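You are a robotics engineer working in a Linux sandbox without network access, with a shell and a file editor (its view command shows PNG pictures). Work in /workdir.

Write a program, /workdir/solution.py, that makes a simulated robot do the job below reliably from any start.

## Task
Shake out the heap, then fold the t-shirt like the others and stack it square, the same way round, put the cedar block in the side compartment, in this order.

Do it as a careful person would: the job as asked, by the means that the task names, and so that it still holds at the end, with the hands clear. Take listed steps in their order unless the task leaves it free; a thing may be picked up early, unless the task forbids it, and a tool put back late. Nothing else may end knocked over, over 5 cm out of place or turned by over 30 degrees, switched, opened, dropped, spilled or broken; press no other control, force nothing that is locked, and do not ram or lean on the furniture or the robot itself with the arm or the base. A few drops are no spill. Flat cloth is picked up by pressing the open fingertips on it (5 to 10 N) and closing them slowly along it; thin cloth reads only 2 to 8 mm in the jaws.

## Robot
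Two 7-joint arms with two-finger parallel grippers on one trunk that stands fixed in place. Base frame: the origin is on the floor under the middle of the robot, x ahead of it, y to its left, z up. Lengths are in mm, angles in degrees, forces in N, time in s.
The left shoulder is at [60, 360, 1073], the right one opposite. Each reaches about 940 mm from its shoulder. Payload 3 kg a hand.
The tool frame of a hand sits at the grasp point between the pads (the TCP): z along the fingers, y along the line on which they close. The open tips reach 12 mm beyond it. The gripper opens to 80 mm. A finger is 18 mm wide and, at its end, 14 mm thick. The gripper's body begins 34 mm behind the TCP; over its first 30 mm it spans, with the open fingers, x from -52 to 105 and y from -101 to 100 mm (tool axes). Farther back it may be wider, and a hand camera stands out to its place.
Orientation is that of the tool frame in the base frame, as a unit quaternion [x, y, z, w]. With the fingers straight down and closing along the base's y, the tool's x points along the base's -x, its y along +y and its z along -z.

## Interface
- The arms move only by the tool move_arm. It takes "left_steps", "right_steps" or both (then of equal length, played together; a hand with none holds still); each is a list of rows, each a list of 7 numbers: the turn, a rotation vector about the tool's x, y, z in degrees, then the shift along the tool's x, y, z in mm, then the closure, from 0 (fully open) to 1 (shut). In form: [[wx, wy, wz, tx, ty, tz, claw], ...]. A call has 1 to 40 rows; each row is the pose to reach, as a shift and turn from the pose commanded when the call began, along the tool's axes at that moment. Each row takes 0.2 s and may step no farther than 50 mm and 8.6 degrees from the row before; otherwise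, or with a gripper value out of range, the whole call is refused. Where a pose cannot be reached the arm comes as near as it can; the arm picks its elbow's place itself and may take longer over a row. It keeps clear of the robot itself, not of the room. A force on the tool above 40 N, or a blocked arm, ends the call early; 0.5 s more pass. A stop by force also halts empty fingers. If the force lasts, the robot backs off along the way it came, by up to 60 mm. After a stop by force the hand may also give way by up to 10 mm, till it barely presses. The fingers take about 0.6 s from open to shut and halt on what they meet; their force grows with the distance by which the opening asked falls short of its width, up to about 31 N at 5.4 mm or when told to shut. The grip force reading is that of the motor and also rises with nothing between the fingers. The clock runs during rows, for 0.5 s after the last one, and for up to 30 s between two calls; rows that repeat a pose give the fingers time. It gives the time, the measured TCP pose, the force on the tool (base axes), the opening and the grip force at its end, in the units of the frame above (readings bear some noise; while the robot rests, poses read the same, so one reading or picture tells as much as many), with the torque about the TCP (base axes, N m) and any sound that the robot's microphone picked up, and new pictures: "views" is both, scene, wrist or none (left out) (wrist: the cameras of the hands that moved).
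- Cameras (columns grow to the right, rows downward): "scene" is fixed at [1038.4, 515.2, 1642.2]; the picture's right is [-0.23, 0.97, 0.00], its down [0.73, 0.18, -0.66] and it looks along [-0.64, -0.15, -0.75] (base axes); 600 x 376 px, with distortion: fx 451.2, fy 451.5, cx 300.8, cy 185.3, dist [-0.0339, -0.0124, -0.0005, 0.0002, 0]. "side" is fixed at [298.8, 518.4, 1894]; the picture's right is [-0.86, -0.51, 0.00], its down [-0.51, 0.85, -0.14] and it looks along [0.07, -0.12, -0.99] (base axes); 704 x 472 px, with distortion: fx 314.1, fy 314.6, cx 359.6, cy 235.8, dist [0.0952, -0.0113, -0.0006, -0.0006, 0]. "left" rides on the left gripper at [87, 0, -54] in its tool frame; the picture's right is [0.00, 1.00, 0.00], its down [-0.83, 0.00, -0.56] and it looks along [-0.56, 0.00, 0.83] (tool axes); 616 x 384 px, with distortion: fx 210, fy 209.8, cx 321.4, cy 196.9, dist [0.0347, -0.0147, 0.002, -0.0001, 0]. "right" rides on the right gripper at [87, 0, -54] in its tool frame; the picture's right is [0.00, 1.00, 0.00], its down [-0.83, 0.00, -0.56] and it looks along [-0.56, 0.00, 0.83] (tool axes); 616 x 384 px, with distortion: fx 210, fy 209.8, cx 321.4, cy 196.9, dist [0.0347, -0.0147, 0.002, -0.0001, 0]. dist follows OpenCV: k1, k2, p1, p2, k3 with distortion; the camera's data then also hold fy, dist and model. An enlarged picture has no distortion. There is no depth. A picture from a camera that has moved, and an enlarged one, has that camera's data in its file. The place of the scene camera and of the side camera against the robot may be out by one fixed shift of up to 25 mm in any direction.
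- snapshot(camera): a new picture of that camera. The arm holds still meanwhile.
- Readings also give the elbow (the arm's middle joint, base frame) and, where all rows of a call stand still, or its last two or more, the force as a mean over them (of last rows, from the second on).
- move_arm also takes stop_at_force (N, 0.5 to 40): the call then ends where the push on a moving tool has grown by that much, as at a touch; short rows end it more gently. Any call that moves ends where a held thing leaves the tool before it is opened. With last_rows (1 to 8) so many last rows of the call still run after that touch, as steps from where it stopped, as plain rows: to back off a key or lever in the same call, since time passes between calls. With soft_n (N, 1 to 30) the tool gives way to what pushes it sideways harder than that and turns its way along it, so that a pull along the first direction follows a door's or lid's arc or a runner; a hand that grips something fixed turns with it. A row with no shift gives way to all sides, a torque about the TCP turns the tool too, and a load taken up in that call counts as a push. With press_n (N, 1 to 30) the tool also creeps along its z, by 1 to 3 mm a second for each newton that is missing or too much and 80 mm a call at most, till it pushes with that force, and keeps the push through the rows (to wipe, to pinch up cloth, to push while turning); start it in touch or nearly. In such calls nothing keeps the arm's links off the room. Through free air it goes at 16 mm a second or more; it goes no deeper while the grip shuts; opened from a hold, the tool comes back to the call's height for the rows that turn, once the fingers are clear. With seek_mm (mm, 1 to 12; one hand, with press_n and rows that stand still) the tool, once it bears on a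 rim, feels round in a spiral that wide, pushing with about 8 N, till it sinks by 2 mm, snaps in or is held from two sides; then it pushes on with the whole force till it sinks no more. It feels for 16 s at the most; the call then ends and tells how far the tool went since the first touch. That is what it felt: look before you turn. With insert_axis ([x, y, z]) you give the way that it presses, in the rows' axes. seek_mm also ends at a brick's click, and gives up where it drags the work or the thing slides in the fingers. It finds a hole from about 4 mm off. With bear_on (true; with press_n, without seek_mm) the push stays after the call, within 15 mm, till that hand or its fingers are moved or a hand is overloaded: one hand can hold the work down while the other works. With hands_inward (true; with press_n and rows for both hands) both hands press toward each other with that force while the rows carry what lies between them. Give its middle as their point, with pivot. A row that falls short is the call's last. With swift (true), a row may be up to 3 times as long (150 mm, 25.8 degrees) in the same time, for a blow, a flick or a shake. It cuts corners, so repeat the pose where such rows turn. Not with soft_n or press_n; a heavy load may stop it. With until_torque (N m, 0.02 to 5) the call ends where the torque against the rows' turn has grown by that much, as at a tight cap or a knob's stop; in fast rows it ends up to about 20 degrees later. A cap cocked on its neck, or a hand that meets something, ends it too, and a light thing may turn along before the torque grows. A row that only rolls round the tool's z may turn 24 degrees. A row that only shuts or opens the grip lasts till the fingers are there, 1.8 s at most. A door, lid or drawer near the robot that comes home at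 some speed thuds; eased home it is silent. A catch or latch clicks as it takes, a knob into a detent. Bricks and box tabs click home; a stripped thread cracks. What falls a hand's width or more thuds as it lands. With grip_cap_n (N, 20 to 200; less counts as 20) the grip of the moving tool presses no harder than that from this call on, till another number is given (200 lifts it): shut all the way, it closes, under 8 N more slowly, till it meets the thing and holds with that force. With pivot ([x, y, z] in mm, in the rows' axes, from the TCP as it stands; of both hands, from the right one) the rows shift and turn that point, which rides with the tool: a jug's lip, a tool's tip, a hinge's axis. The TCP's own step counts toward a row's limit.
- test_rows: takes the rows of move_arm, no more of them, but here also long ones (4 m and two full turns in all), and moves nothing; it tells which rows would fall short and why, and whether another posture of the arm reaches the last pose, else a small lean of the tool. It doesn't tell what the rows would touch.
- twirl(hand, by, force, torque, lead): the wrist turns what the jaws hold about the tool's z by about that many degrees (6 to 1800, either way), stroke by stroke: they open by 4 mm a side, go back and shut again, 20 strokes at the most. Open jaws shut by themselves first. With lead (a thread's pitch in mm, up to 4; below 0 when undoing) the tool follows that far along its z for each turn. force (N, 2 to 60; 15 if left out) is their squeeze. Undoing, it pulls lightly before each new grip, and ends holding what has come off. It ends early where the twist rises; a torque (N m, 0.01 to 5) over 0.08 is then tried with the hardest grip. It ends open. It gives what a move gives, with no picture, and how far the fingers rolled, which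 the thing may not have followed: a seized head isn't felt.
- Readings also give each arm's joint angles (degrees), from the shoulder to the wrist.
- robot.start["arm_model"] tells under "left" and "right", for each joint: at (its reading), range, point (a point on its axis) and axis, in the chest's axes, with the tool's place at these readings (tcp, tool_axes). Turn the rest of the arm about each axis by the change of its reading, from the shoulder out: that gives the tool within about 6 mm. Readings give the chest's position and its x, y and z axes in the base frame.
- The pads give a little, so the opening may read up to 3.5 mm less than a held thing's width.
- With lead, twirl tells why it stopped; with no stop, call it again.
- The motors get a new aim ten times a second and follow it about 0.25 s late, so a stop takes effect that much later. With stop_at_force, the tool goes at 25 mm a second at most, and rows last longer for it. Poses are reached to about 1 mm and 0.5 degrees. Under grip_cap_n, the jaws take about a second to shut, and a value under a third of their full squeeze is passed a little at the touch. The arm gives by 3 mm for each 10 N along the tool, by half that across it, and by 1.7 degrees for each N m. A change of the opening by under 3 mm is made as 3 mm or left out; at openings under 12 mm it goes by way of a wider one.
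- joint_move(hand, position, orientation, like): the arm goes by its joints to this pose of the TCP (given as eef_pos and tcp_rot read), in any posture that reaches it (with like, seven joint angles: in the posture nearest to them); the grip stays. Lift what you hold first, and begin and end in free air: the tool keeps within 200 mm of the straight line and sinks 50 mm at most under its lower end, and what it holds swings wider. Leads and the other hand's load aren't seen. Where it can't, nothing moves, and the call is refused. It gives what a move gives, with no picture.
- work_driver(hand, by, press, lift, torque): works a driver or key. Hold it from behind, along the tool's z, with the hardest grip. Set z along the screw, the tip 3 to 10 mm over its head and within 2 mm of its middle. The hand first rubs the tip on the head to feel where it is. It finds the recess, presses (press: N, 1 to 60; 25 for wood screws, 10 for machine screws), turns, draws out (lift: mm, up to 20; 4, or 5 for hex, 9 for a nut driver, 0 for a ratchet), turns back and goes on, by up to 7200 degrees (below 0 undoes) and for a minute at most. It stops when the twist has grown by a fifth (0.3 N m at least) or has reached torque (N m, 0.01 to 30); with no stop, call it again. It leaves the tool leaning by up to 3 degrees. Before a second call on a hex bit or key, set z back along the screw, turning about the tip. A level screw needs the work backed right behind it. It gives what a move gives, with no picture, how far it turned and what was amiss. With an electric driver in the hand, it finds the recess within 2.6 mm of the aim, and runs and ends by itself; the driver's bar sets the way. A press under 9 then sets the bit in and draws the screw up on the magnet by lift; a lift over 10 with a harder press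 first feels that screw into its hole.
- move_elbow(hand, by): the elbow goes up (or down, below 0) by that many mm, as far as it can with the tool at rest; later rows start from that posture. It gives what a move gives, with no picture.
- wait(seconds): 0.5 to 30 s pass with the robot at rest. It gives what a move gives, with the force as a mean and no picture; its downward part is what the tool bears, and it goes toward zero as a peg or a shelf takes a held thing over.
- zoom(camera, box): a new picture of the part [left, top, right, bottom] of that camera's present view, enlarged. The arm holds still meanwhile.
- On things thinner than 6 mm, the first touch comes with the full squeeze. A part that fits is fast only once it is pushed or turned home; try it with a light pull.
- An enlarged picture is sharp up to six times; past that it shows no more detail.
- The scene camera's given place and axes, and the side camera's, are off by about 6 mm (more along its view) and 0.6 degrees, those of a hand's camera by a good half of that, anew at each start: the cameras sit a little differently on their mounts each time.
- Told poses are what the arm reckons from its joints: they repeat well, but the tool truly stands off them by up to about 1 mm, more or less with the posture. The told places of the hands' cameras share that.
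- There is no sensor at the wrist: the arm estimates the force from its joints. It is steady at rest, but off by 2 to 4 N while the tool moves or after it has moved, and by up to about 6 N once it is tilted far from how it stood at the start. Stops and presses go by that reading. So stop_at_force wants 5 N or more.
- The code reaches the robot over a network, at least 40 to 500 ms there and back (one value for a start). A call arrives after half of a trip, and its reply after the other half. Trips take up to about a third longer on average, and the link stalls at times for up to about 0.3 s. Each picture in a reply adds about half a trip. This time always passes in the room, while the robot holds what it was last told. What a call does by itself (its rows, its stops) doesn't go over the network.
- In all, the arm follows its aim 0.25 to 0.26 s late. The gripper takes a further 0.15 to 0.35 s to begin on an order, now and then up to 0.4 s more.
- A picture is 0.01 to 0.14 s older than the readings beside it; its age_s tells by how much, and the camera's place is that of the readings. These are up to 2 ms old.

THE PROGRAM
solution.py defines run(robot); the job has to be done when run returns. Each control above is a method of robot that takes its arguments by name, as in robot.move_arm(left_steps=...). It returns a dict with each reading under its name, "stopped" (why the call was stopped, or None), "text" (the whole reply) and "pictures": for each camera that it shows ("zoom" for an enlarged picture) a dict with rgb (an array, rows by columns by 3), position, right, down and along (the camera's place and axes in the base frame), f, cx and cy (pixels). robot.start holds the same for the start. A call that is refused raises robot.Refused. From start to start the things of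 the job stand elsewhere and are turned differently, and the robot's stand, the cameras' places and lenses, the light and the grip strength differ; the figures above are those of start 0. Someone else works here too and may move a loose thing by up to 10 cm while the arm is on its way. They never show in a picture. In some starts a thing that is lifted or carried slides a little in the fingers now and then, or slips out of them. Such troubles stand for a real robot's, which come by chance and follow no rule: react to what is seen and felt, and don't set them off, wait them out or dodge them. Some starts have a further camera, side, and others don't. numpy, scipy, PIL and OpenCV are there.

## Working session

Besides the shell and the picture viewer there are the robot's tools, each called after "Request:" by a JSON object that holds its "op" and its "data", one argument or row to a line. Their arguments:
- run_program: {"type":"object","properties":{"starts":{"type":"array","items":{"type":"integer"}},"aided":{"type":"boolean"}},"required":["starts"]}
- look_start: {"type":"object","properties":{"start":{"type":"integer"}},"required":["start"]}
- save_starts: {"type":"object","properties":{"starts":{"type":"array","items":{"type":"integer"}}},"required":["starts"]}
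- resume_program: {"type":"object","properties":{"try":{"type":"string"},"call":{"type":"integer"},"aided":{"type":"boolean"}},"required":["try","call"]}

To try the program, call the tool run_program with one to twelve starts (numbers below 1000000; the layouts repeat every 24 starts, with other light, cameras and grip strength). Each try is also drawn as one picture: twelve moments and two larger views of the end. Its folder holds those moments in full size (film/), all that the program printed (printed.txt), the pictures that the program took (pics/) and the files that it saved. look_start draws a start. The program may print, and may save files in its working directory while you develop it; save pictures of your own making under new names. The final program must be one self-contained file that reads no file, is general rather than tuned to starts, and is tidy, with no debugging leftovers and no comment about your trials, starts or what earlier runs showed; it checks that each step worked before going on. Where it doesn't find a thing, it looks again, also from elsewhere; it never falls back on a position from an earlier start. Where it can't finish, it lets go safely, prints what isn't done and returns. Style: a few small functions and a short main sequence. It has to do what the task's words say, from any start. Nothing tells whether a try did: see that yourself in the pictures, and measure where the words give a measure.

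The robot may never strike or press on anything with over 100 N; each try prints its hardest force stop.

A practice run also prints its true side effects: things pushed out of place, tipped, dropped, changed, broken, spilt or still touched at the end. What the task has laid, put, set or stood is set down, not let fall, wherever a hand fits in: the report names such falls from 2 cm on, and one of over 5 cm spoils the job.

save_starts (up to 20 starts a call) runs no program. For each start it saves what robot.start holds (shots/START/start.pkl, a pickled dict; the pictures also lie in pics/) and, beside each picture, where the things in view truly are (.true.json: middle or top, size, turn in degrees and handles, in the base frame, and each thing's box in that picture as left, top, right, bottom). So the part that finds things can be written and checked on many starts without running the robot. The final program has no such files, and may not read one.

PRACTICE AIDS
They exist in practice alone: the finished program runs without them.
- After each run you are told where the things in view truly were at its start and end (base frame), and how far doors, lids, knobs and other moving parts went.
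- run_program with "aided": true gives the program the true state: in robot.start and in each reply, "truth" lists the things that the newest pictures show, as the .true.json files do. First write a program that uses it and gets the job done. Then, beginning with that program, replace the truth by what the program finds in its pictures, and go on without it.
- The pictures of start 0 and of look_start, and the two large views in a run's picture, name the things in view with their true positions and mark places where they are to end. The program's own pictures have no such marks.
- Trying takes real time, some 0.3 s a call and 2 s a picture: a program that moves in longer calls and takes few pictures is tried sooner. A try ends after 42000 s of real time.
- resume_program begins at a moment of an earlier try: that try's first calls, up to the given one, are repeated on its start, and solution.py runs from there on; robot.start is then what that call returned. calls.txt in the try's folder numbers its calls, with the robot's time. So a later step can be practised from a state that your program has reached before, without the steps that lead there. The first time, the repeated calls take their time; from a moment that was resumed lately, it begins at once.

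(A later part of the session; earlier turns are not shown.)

View /workdir/tmp/side0.png

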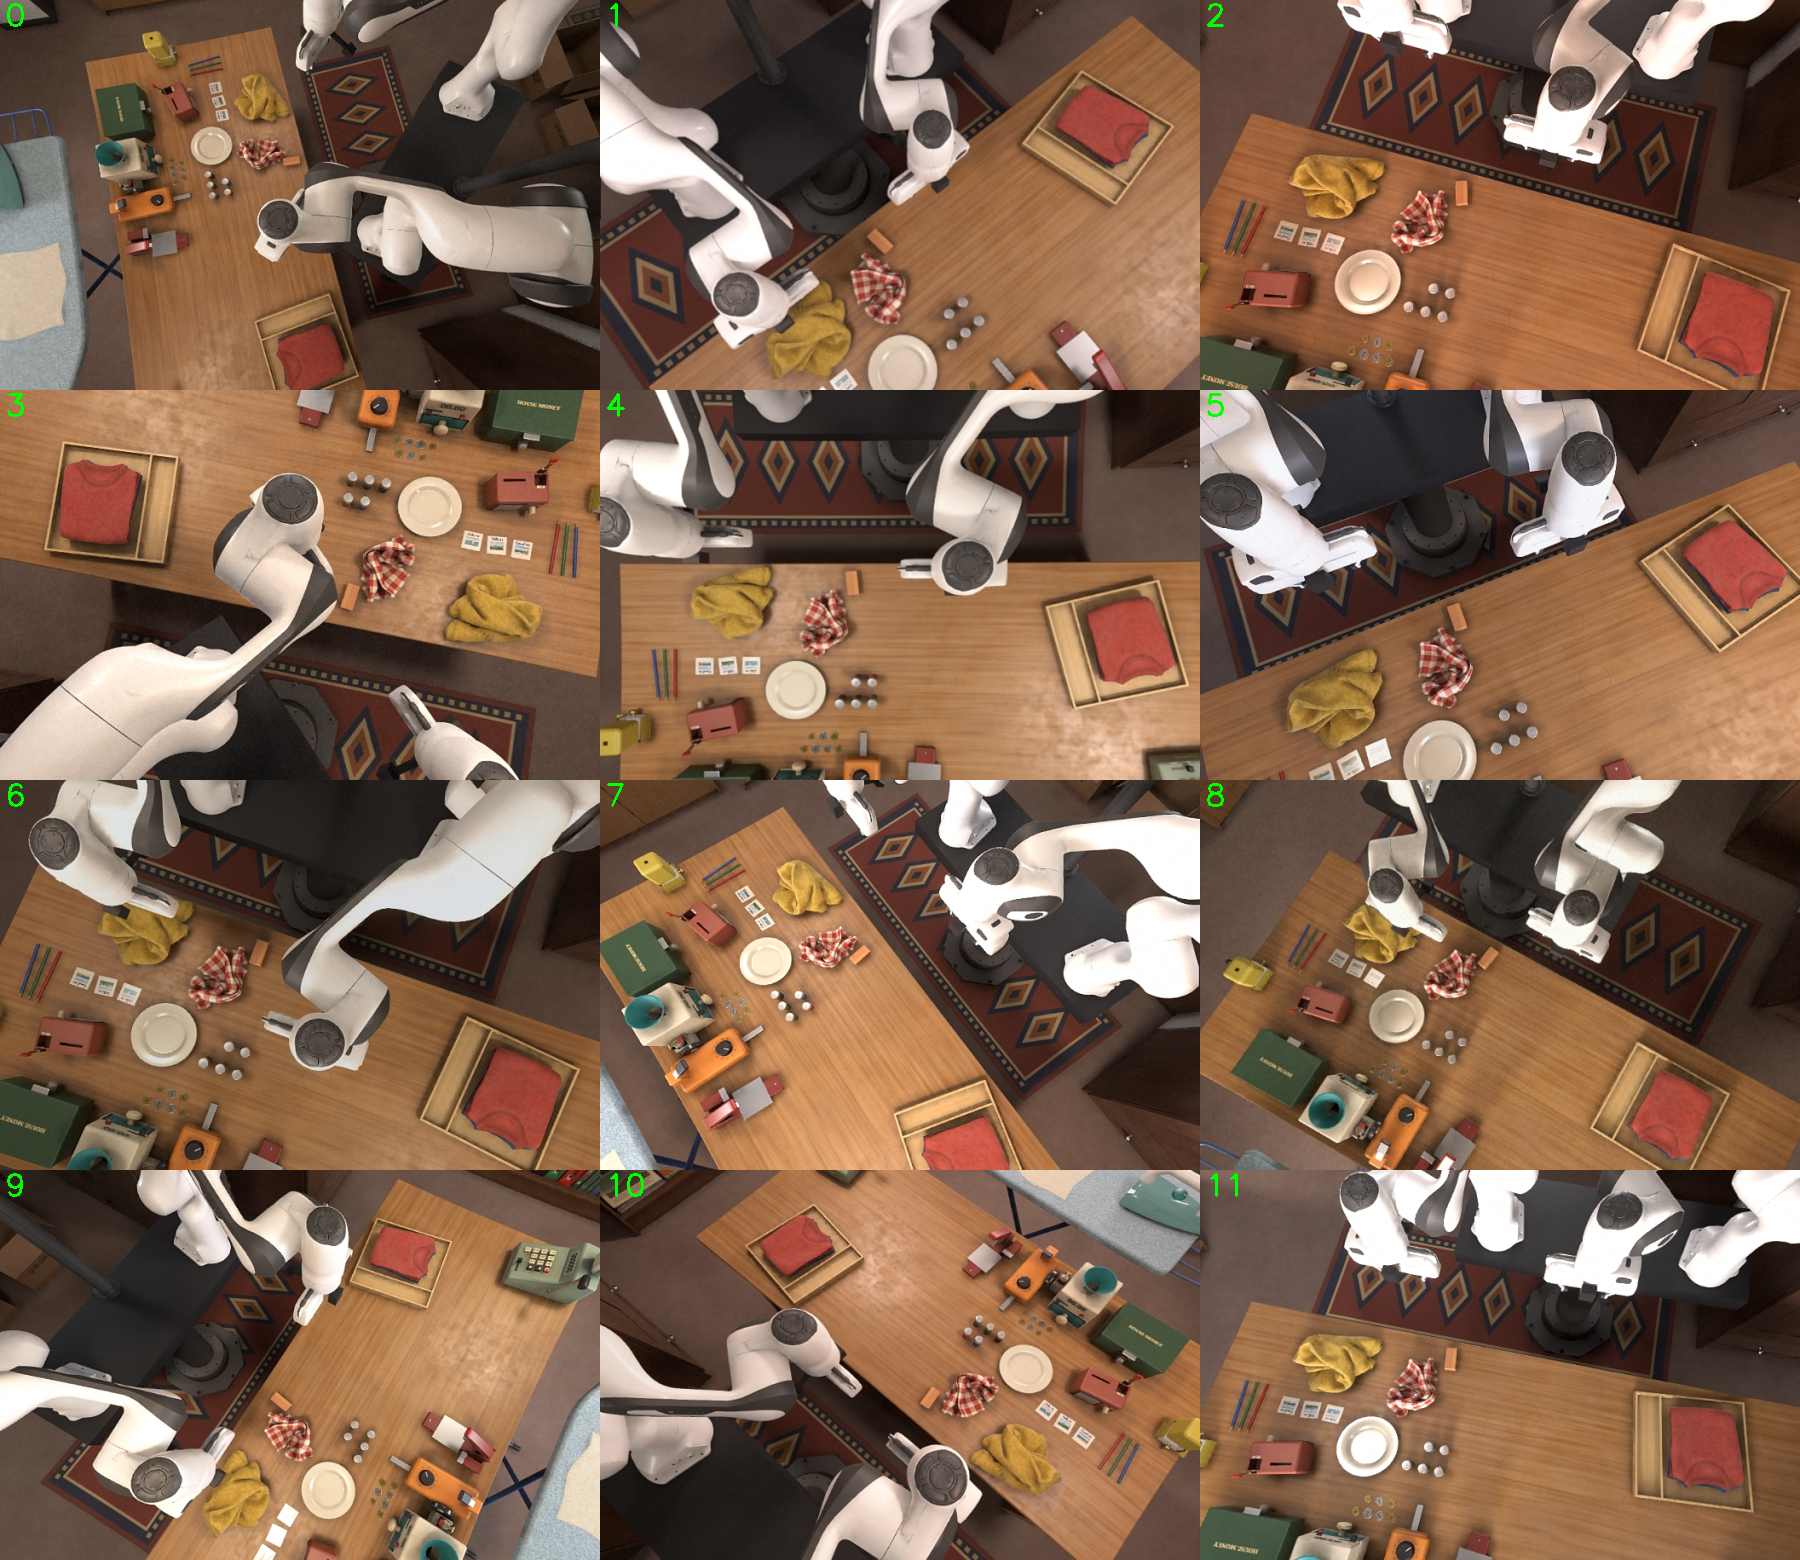

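View /workdir/tmp/side1.png

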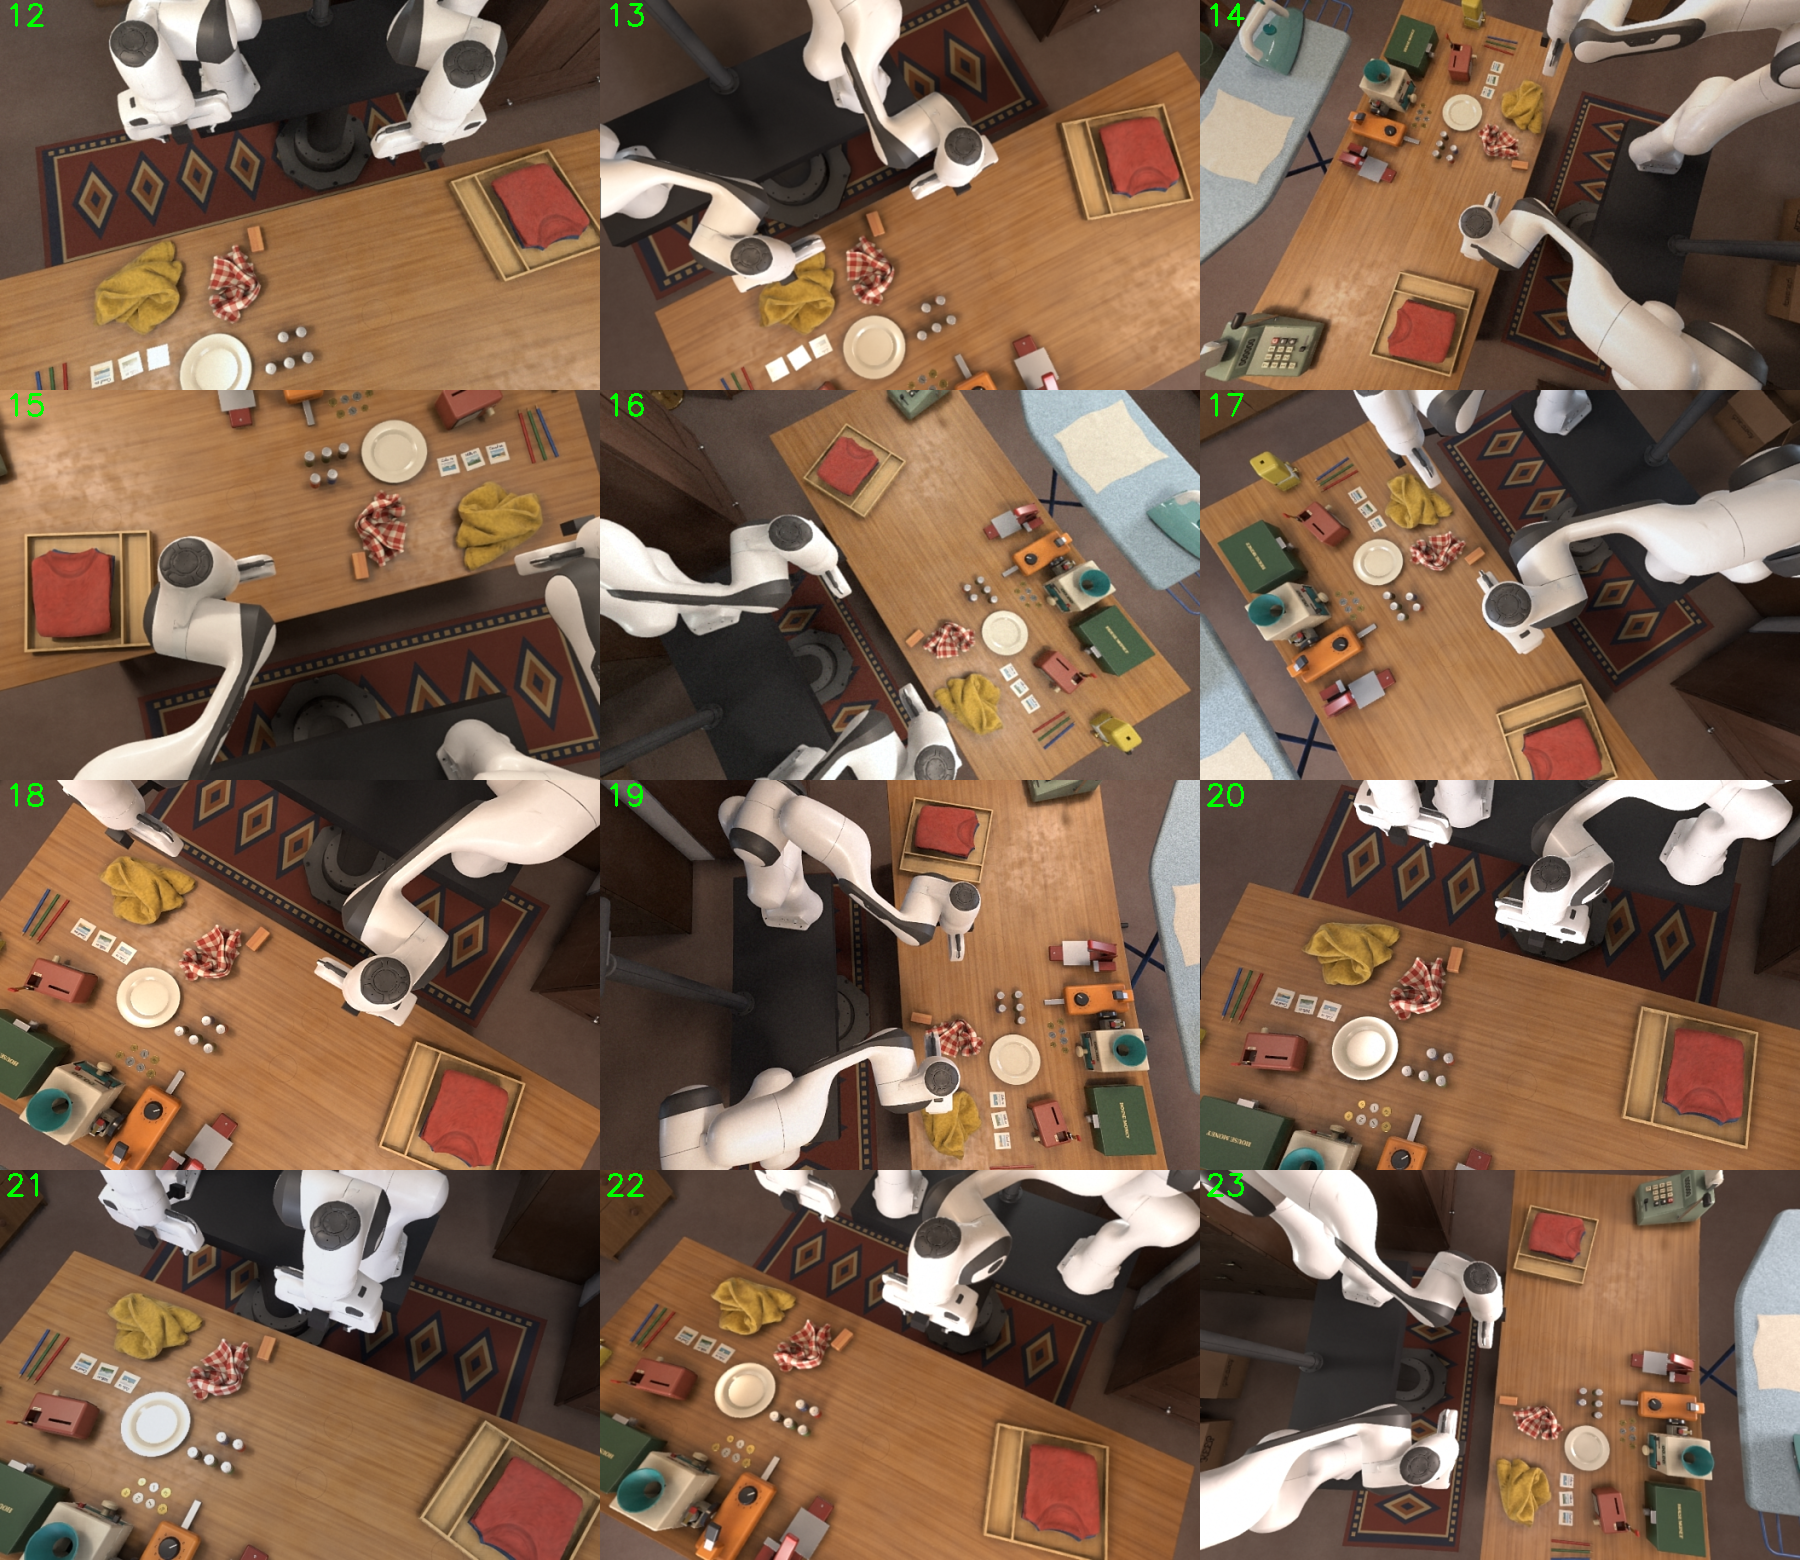

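View /workdir/tmp/scene0.png

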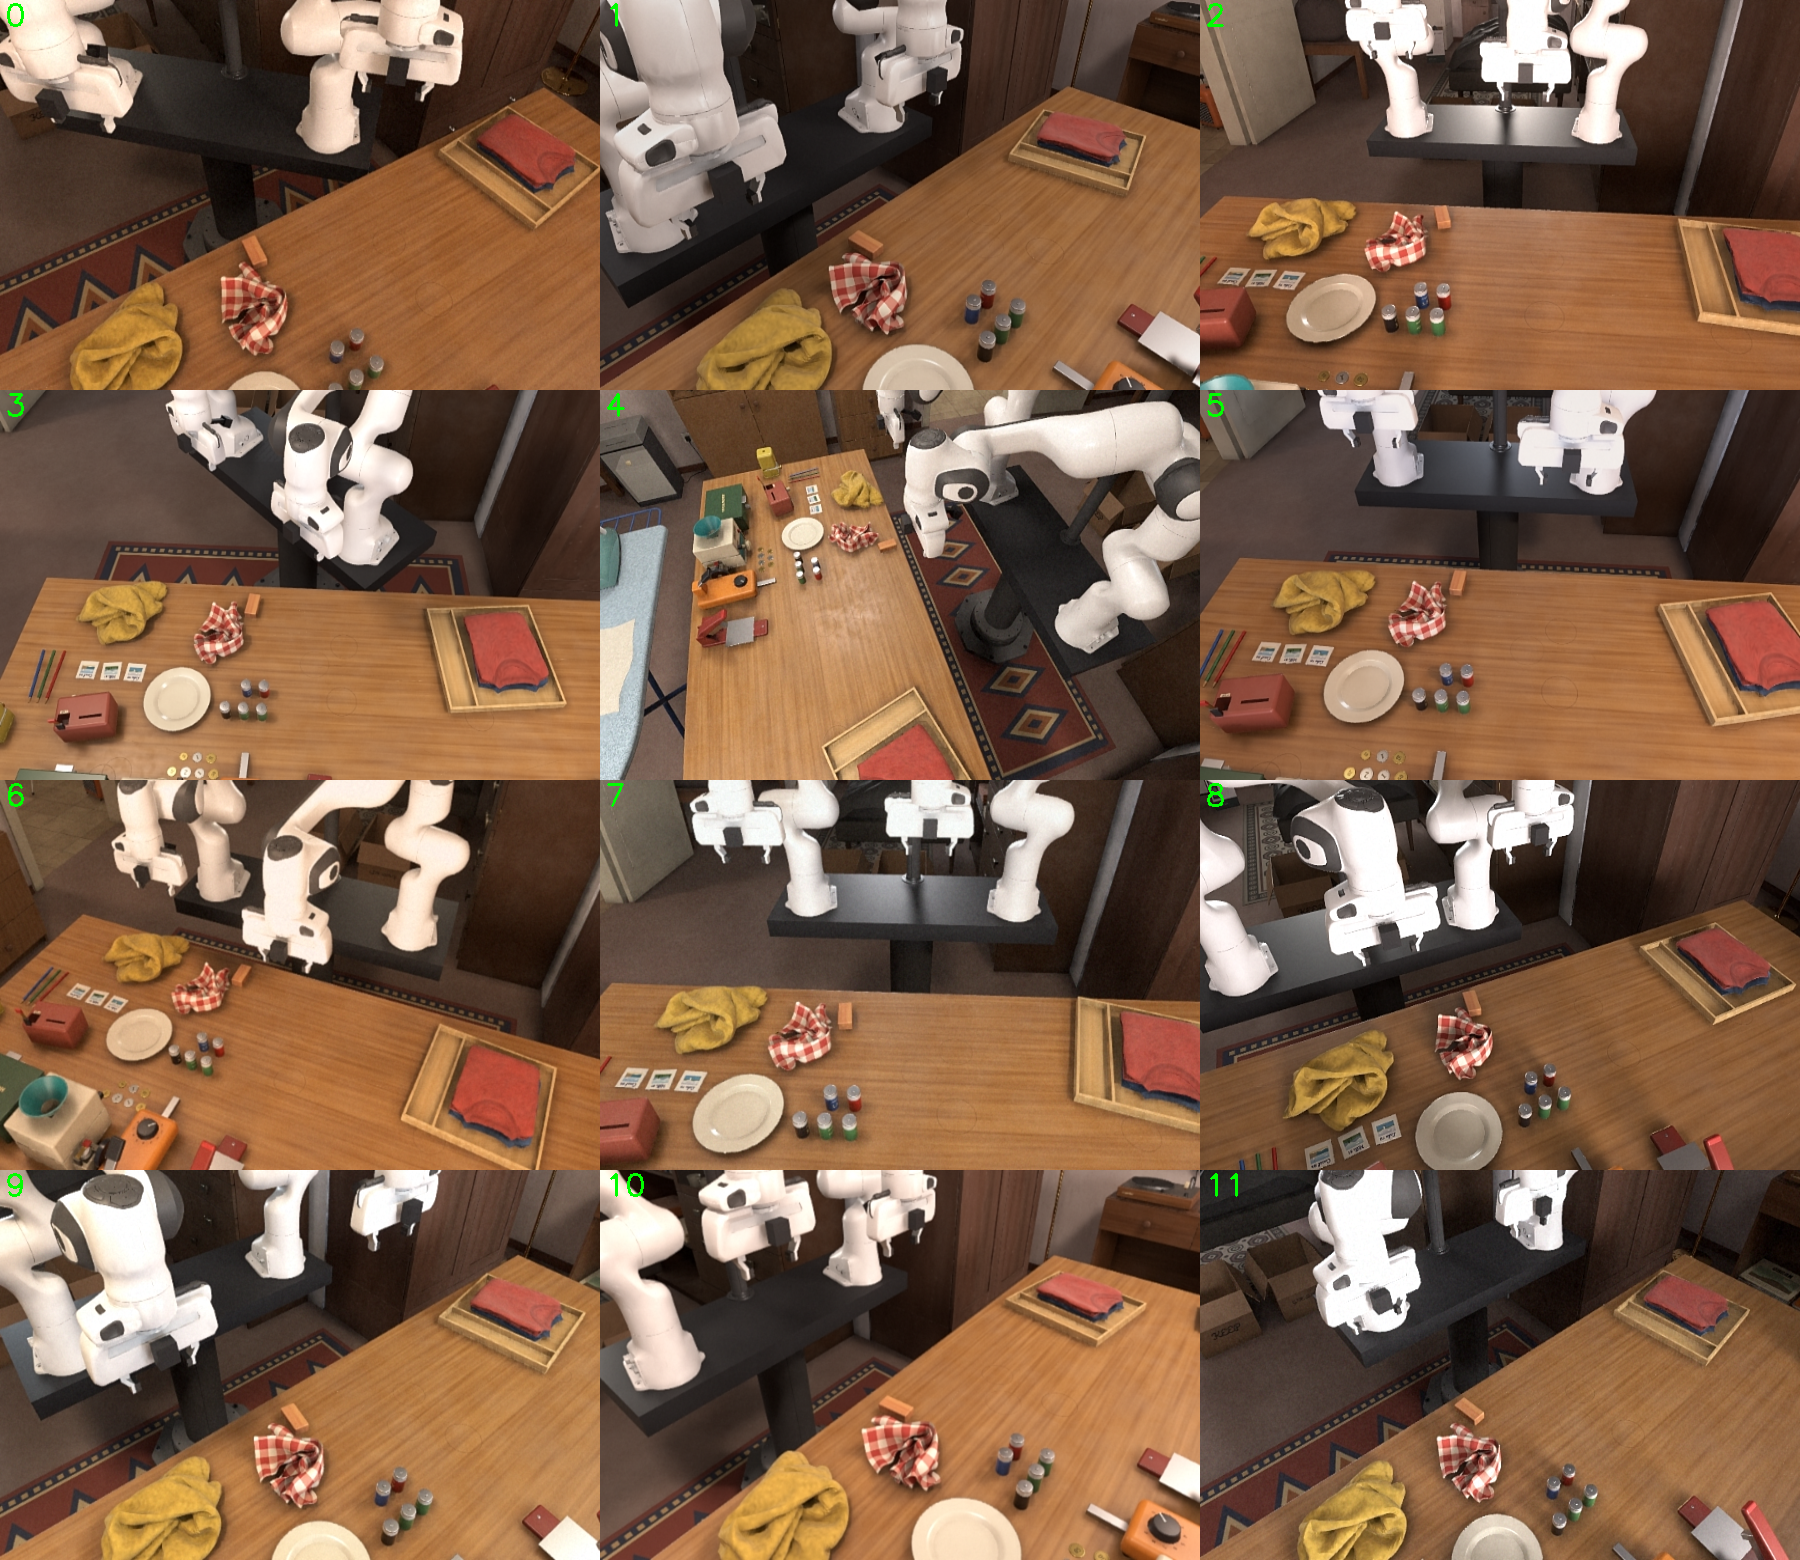

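View /workdir/tmp/scene1.png

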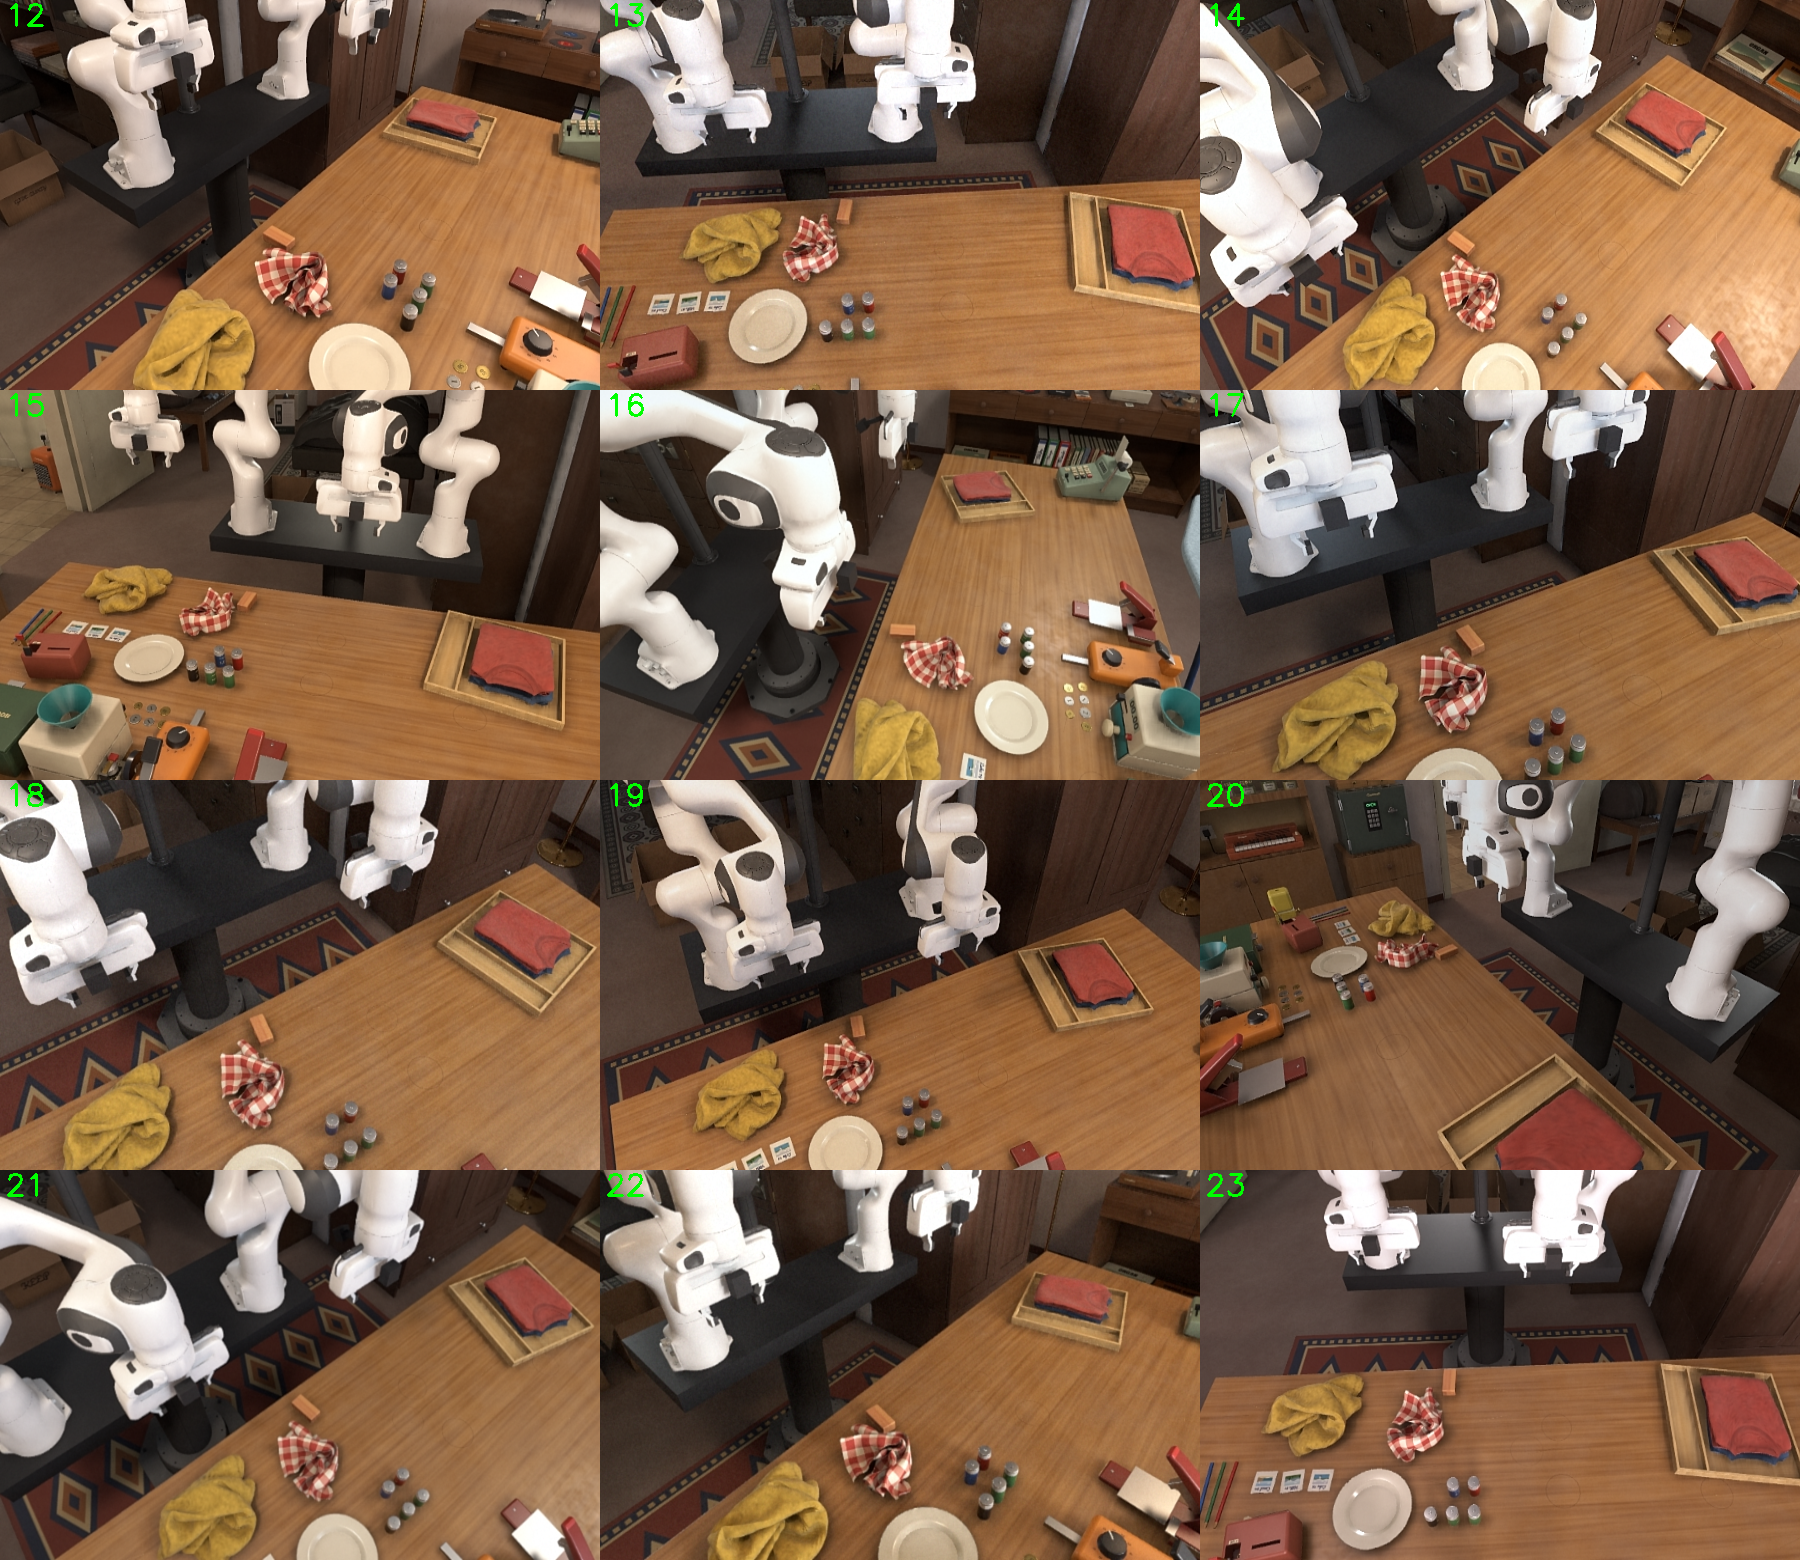

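```bash
cd /workdir; python3 -c "
import json, numpy as np, glob
for i in range(24):
    T={}
    for f in glob.glob(f'shots/{i}/pics/*.true.json'):
        for t in json.load(open(f))['things']:
            T.setdefault(t['name'],t)
    s=T['yellow t-shirt']; b=T['cedar block']; c=T['side compartment']
    oc=np.array(s['own_corners']); d=oc[2]-oc[3]
    a=np.degrees(np.arctan2(d[1],d[0]))+5.7-39+3
    print(i,'shirt',s['centre'],s['lies_open'],s['top_z'],'ang',round(np.degrees(np.arctan2(d[1],d[0]))),'block',b['centre'],b['yaw'],b['size'],'comp',c['top'],c['yaw'],c['size'],T.get('coin saucer',{}).get('centre'),T.get('coin saucer',{}).get('yaw'))
names=set()
for f in glob.glob('shots/*/pics/*.true.json'):
    for t in json.load(open(f))['things']: names.add(t['name'])
print(names)
"; for c in side left right; do python3 -c "
import json
for t in json.load(open('shots/1/pics/000_$c.true.json'))['things']: print(t['name'],t.get('centre',t.get('top')),t.get('size'),t.get('yaw'))
"; echo; done | sort -u
```

```text
0 shirt [767.0, 113.0, 806.0] 0.24 853.0 ang -6 block [512.0, 281.0, 791.0] -50.0 [34.0, 70.0, 22.0] comp [172.0, 808.0, 785.0] -39.0 [60.0, 284.0] None None
1 shirt [552.0, -377.0, 806.0] 0.24 853.0 ang -61 block [477.0, -95.0, 791.0] -85.0 [34.0, 70.0, 22.0] comp [649.0, 459.0, 785.0] -78.0 [60.0, 284.0] [770.0, -260.0, 789.0] 90.0
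2 shirt [734.0, -437.0, 806.0] 0.24 853.0 ang -61 block [667.0, -99.0, 791.0] -70.0 [34.0, 70.0, 22.0] comp [799.0, 508.0, 785.0] -97.0 [60.0, 284.0] None None
3 shirt [762.0, 104.0, 806.0] 0.24 853.0 ang -14 block [480.0, 340.0, 791.0] -51.0 [34.0, 70.0, 22.0] comp [187.0, 825.0, 785.0] -40.0 [60.0, 284.0] None None
4 shirt [658.0, -478.0, 806.0] 0.24 853.0 ang -54 block [607.0, -148.0, 791.0] -85.0 [34.0, 70.0, 22.0] comp [812.0, 462.0, 785.0] -76.0 [60.0, 284.0] None None
5 shirt [692.0, -383.0, 806.0] 0.24 853.0 ang -64 block [615.0, -51.0, 791.0] -93.0 [34.0, 70.0, 22.0] comp [802.0, 523.0, 785.0] -79.0 [60.0, 284.0] None None
6 shirt [511.0, -361.0, 806.0] 0.24 853.0 ang -52 block [476.0, -55.0, 791.0] -90.0 [34.0, 70.0, 22.0] comp [608.0, 539.0, 785.0] -97.0 [60.0, 284.0] [770.0, -210.0, 789.0] 90.0
7 shirt [671.0, -458.0, 806.0] 0.24 853.0 ang -61 block [653.0, -144.0, 791.0] -82.0 [34.0, 70.0, 22.0] comp [725.0, 421.0, 785.0] -106.0 [60.0, 284.0] None None
8 shirt [555.0, -140.0, 806.0] 0.24 853.0 ang -59 block [466.0, 190.0, 791.0] -98.0 [34.0, 70.0, 22.0] comp [625.0, 755.0, 785.0] -91.0 [60.0, 284.0] [770.0, 40.0, 789.0] 90.0
9 shirt [678.0, -366.0, 806.0] 0.24 853.0 ang -68 block [640.0, -46.0, 791.0] -100.0 [34.0, 70.0, 22.0] comp [757.0, 539.0, 785.0] -81.0 [60.0, 284.0] [920.0, -210.0, 789.0] 90.0
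10 shirt [661.0, -453.0, 806.0] 0.24 853.0 ang -57 block [637.0, -141.0, 791.0] -85.0 [34.0, 70.0, 22.0] comp [745.0, 441.0, 785.0] -99.0 [60.0, 284.0] None None
11 shirt [637.0, -725.0, 806.0] 0.24 853.0 ang -64 block [565.0, -395.0, 791.0] -82.0 [34.0, 70.0, 22.0] comp [701.0, 216.0, 785.0] -84.0 [60.0, 284.0] None None
12 shirt [623.0, -699.0, 806.0] 0.24 853.0 ang -49 block [574.0, -395.0, 791.0] -92.0 [34.0, 70.0, 22.0] comp [701.0, 222.0, 785.0] -86.0 [60.0, 284.0] None None
13 shirt [542.0, -75.0, 806.0] 0.24 853.0 ang -60 block [461.0, 201.0, 791.0] -98.0 [34.0, 70.0, 22.0] comp [598.0, 818.0, 785.0] -106.0 [60.0, 284.0] [770.0, 40.0, 789.0] 90.0
14 shirt [620.0, -373.0, 806.0] 0.24 853.0 ang -57 block [559.0, -112.0, 791.0] -80.0 [34.0, 70.0, 22.0] comp [709.0, 483.0, 785.0] -86.0 [60.0, 284.0] None None
15 shirt [616.0, -556.0, 806.0] 0.24 853.0 ang -53 block [593.0, -198.0, 791.0] -95.0 [34.0, 70.0, 22.0] comp [674.0, 369.0, 785.0] -101.0 [60.0, 284.0] None None
16 shirt [670.0, -453.0, 806.0] 0.24 853.0 ang -53 block [618.0, -153.0, 791.0] -79.0 [34.0, 70.0, 22.0] comp [825.0, 471.0, 785.0] -66.0 [60.0, 284.0] None None
17 shirt [692.0, -326.0, 806.0] 0.24 853.0 ang -57 block [626.0, -40.0, 791.0] -85.0 [34.0, 70.0, 22.0] comp [732.0, 532.0, 785.0] -105.0 [60.0, 284.0] [920.0, -210.0, 789.0] 90.0
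18 shirt [661.0, -385.0, 806.0] 0.24 853.0 ang -58 block [622.0, -45.0, 791.0] -98.0 [34.0, 70.0, 22.0] comp [786.0, 541.0, 785.0] -80.0 [60.0, 284.0] None None
19 shirt [526.0, -433.0, 806.0] 0.24 853.0 ang -58 block [467.0, -101.0, 791.0] -105.0 [34.0, 70.0, 22.0] comp [580.0, 463.0, 785.0] -104.0 [60.0, 284.0] [770.0, -260.0, 789.0] 90.0
20 shirt [618.0, -489.0, 806.0] 0.24 853.0 ang -58 block [567.0, -213.0, 791.0] -85.0 [34.0, 70.0, 22.0] comp [707.0, 350.0, 785.0] -87.0 [60.0, 284.0] None None
21 shirt [530.0, -113.0, 806.0] 0.23 853.0 ang -70 block [468.0, 203.0, 791.0] -83.0 [34.0, 70.0, 22.0] comp [586.0, 793.0, 785.0] -104.0 [60.0, 284.0] None None
22 shirt [675.0, -552.0, 806.0] 0.24 853.0 ang -64 block [652.0, -241.0, 791.0] -101.0 [34.0, 70.0, 22.0] comp [820.0, 362.0, 785.0] -75.0 [60.0, 284.0] None None
23 shirt [728.0, -429.0, 806.0] 0.24 853.0 ang -55 block [654.0, -102.0, 791.0] -92.0 [34.0, 70.0, 22.0] comp [784.0, 483.0, 785.0] -99.0 [60.0, 284.0] None None
{'photo slide', 'cedar block', 'checked napkin', 'coin saucer', 'viewer switch', 'side compartment', 'blunt pencil', 'rechargeable battery', 'slide viewer', 'battery', 'sorting table middle drawer', 'yellow t-shirt'}

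battery [740.0, -40.0, 805.0] [26.0, 26.0, 50.0] -48.0
battery [740.0, -85.0, 805.0] [26.0, 26.0, 50.0] 161.0
blunt pencil [725.0, -600.0, 783.0] [8.0, 7.0, 150.0] -90.0
blunt pencil [725.0, -626.0, 783.0] [8.0, 7.0, 150.0] -87.0
cedar block [477.0, -95.0, 791.0] [34.0, 70.0, 22.0] -85.0
checked napkin [585.0, -168.0, 803.0] None None
coin saucer [770.0, -260.0, 789.0] [170.0, 170.0, 18.0] 90.0
photo slide [700.0, -390.0, 781.0] [50.0, 50.0, 3.0] -91.0
photo slide [700.0, -455.0, 781.0] [50.0, 50.0, 3.0] -84.0
photo slide [700.0, -520.0, 781.0] [50.0, 50.0, 3.0] -90.0
rechargeable battery [800.0, -40.0, 805.0] [26.0, 26.0, 50.0] -71.0
rechargeable battery [800.0, -85.0, 805.0] [26.0, 26.0, 50.0] -180.0
side compartment [649.0, 459.0, 785.0] [60.0, 284.0] -78.0
slide viewer [843.0, -463.0, 827.0] [128.0, 85.0, 94.0] -79.0
viewer switch [800.0, -512.0, 816.0] None None
yellow t-shirt [552.0, -377.0, 806.0] None None
```

Request:
{"op": "save_starts", "data": {
  "starts": [24,25,26,27,1001,1002,1003,1004,50005,50006,50007,50008,777777,123456,999999,31415]
}}

```text
shots/24: start.pkl, pics/000_scene.true.json, pics/000_right.true.json, pics/000_left.true.json, pics/000_side.true.json
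shots/25: start.pkl, pics/000_scene.true.json, pics/000_right.true.json, pics/000_left.true.json, pics/000_side.true.json
shots/26: start.pkl, pics/000_scene.true.json, pics/000_right.true.json, pics/000_left.true.json, pics/000_side.true.json
shots/27: start.pkl, pics/000_scene.true.json, pics/000_right.true.json, pics/000_left.true.json, pics/000_side.true.json
shots/1001: start.pkl, pics/000_scene.true.json, pics/000_right.true.json, pics/000_left.true.json, pics/000_side.true.json
shots/1002: start.pkl, pics/000_scene.true.json, pics/000_right.true.json, pics/000_left.true.json, pics/000_side.true.json
shots/1003: start.pkl, pics/000_scene.true.json, pics/000_right.true.json, pics/000_left.true.json, pics/000_side.true.json
shots/1004: start.pkl, pics/000_scene.true.json, pics/000_right.true.json, pics/000_left.true.json, pics/000_side.true.json
shots/50005: start.pkl, pics/000_scene.true.json, pics/000_right.true.json, pics/000_left.true.json, pics/000_side.true.json
shots/50006: start.pkl, pics/000_scene.true.json, pics/000_right.true.json, pics/000_left.true.json, pics/000_side.true.json
shots/50007: start.pkl, pics/000_scene.true.json, pics/000_right.true.json, pics/000_left.true.json, pics/000_side.true.json
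shots/50008: start.pkl, pics/000_scene.true.json, pics/000_right.true.json, pics/000_left.true.json, pics/000_side.true.json
shots/777777: start.pkl, pics/000_scene.true.json, pics/000_right.true.json, pics/000_left.true.json, pics/000_side.true.json
shots/123456: start.pkl, pics/000_scene.true.json, pics/000_right.true.json, pics/000_left.true.json, pics/000_side.true.json
shots/999999: start.pkl, pics/000_scene.true.json, pics/000_right.true.json, pics/000_left.true.json, pics/000_side.true.json
shots/31415: start.pkl, pics/000_scene.true.json, pics/000_right.true.json, pics/000_left.true.json, pics/000_side.true.json
```

Request:
{"op": "look_start", "data": {
  "start": 1
}}

```text
time: 0.0
left_eef_pos: [482.2, 53.5, 1041.4]
left_tcp_rot: [0.0, 1.0, 0.0, 0.0]
left_ft_force: [0.0, 0.0, 0.0]
left_moment: [0.0, 0.0, 0.0]
left_opening: 80.0
left_grip_force: 0.0
left_joint angles: [30.6, -2.6, 5.3, 126.2, 0.3, 56.4, 35.7]
left_elbow: [114.0, 318.9, 1391.8]
right_eef_pos: [512.6, -374.1, 1056.2]
right_tcp_rot: [0.001, 1.0, 0.001, -0.001]
right_ft_force: [0.0, 0.0, 0.0]
right_moment: [0.0, 0.0, 0.0]
right_opening: 80.0
right_grip_force: 0.0
right_joint angles: [-2.9, -15.2, 1.0, 137.6, 0.4, 57.7, -2.1]
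right_elbow: [57.1, -358.0, 1400.1]
chest position: [-0.0, -0.0, 1073.1]
chest axes: [[1.0, 0.0, 0.0], [0.0, 1.0, 0.0], [0.0, 0.0, 1.0]]
pictures: runs/004_start1/pics/000_scene.png, runs/004_start1/pics/000_right.png, runs/004_start1/pics/000_left.png, runs/004_start1/pics/000_side.png
```

```bash
cd /workdir; python3 -c "
import json, numpy as np, glob, pickle
for i in [24, 25, 26, 27, 1001, 1002, 1003, 1004, 50005, 50006, 50007, 50008, 777777, 123456, 999999, 31415]:
    T={}
    for f in glob.glob(f'shots/{i}/pics/*.true.json'):
        for t in json.load(open(f))['things']:
            T.setdefault(t['name'],t)
    s=T['yellow t-shirt']; b=T['cedar block']; c=T['side compartment']
    S=pickle.load(open(f'shots/{i}/start.pkl','rb'))
    print(i,i%24,'shirt',s['centre'],s['lies_open'],s['top_z'],'block',b['centre'],b['yaw'],'comp',c['top'],c['yaw'],S['left_eef_pos'],{c:(p['rgb'].shape[:2],round(p['f'])) for c,p in S['pictures'].items()})
"
```

```text
24 0 shirt [767.0, 113.0, 806.0] 0.24 853.0 block [512.0, 281.0, 791.0] -50.0 comp [172.0, 808.0, 785.0] -39.0 [367.9, 561.7, 1045.4] {'scene': ((376, 600), 495), 'right': ((384, 616), 210), 'left': ((384, 616), 210), 'side': ((472, 704), 336)}
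25 1 shirt [552.0, -377.0, 806.0] 0.24 853.0 block [478.0, -95.0, 791.0] -85.0 comp [649.0, 459.0, 785.0] -78.0 [671.7, 100.9, 1143.8] {'scene': ((376, 600), 495), 'right': ((384, 616), 210), 'left': ((384, 616), 210), 'side': ((472, 704), 477)}
26 2 shirt [734.0, -437.0, 806.0] 0.24 853.0 block [667.0, -99.0, 791.0] -70.0 comp [799.0, 508.0, 785.0] -97.0 [651.8, 232.9, 1061.1] {'scene': ((376, 600), 407), 'right': ((384, 616), 210), 'left': ((384, 616), 210), 'side': ((472, 704), 340)}
27 3 shirt [762.0, 104.0, 806.0] 0.24 853.0 block [480.0, 340.0, 791.0] -51.0 comp [187.0, 825.0, 785.0] -40.0 [390.6, 567.8, 1116.5] {'scene': ((376, 600), 459), 'right': ((384, 616), 210), 'left': ((384, 616), 210), 'side': ((472, 704), 320)}
1001 17 shirt [692.0, -326.0, 806.0] 0.24 853.0 block [626.0, -40.0, 791.0] -85.0 comp [732.0, 532.0, 785.0] -105.0 [648.8, 163.1, 1070.9] {'scene': ((376, 600), 464), 'right': ((384, 616), 210), 'left': ((384, 616), 210), 'side': ((472, 704), 394)}
1002 18 shirt [661.0, -385.0, 806.0] 0.24 853.0 block [622.0, -45.0, 791.0] -98.0 comp [786.0, 541.0, 785.0] -80.0 [607.0, 252.2, 1042.7] {'scene': ((376, 600), 416), 'right': ((384, 616), 210), 'left': ((384, 616), 210), 'side': ((472, 704), 378)}
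1003 19 shirt [526.0, -433.0, 806.0] 0.24 853.0 block [467.0, -101.0, 791.0] -105.0 comp [580.0, 463.0, 785.0] -104.0 [570.0, 102.8, 1068.1] {'scene': ((376, 600), 495), 'right': ((384, 616), 210), 'left': ((384, 616), 210), 'side': ((472, 704), 524)}
1004 20 shirt [618.0, -489.0, 806.0] 0.24 853.0 block [567.0, -213.0, 791.0] -85.0 comp [707.0, 350.0, 785.0] -87.0 [588.6, -14.0, 1120.0] {'scene': ((376, 600), 382), 'right': ((384, 616), 210), 'left': ((384, 616), 210), 'side': ((472, 704), 476)}
50005 13 shirt [542.0, -75.0, 806.0] 0.24 853.0 block [461.0, 201.0, 791.0] -98.0 comp [598.0, 818.0, 785.0] -106.0 [445.6, 421.4, 1035.5] {'scene': ((376, 600), 396), 'right': ((384, 616), 210), 'left': ((384, 616), 210), 'side': ((472, 704), 444)}
50006 14 shirt [620.0, -373.0, 806.0] 0.24 853.0 block [559.0, -112.0, 791.0] -80.0 comp [709.0, 482.0, 785.0] -86.0 [674.0, 127.2, 1060.8] {'scene': ((376, 600), 410), 'right': ((384, 616), 210), 'left': ((384, 616), 210), 'side': ((472, 704), 312)}
50007 15 shirt [616.0, -556.0, 806.0] 0.24 853.0 block [593.0, -198.0, 791.0] -95.0 comp [674.0, 369.0, 785.0] -101.0 [332.9, 42.8, 1132.0] {'scene': ((376, 600), 428), 'right': ((384, 616), 210), 'left': ((384, 616), 210), 'side': ((472, 704), 464)}
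50008 16 shirt [670.0, -453.0, 806.0] 0.24 853.0 block [618.0, -153.0, 791.0] -79.0 comp [825.0, 472.0, 785.0] -66.0 [645.4, 187.0, 1127.8] {'scene': ((376, 600), 404), 'right': ((384, 616), 210), 'left': ((384, 616), 210), 'side': ((472, 704), 393)}
777777 9 shirt [678.0, -366.0, 806.0] 0.24 853.0 block [640.0, -46.0, 791.0] -100.0 comp [757.0, 538.0, 785.0] -81.0 [493.6, 191.0, 1078.1] {'scene': ((376, 600), 468), 'right': ((384, 616), 210), 'left': ((384, 616), 210), 'side': ((472, 704), 414)}
123456 0 shirt [767.0, 113.0, 806.0] 0.24 853.0 block [512.0, 281.0, 791.0] -50.0 comp [172.0, 808.0, 785.0] -39.0 [366.8, 514.0, 1143.9] {'scene': ((376, 600), 495), 'right': ((384, 616), 210), 'left': ((384, 616), 210), 'side': ((472, 704), 450)}
999999 15 shirt [616.0, -556.0, 806.0] 0.24 853.0 block [593.0, -198.0, 791.0] -95.0 comp [674.0, 369.0, 785.0] -101.0 [608.8, 25.0, 1124.9] {'scene': ((376, 600), 477), 'right': ((384, 616), 210), 'left': ((384, 616), 210), 'side': ((472, 704), 473)}
31415 23 shirt [728.0, -429.0, 806.0] 0.24 853.0 block [654.0, -102.0, 791.0] -92.0 comp [784.0, 483.0, 785.0] -99.0 [656.0, 207.7, 1108.6] {'scene': ((376, 600), 411), 'right': ((384, 616), 210), 'left': ((384, 616), 210), 'side': ((472, 704), 350)}
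```

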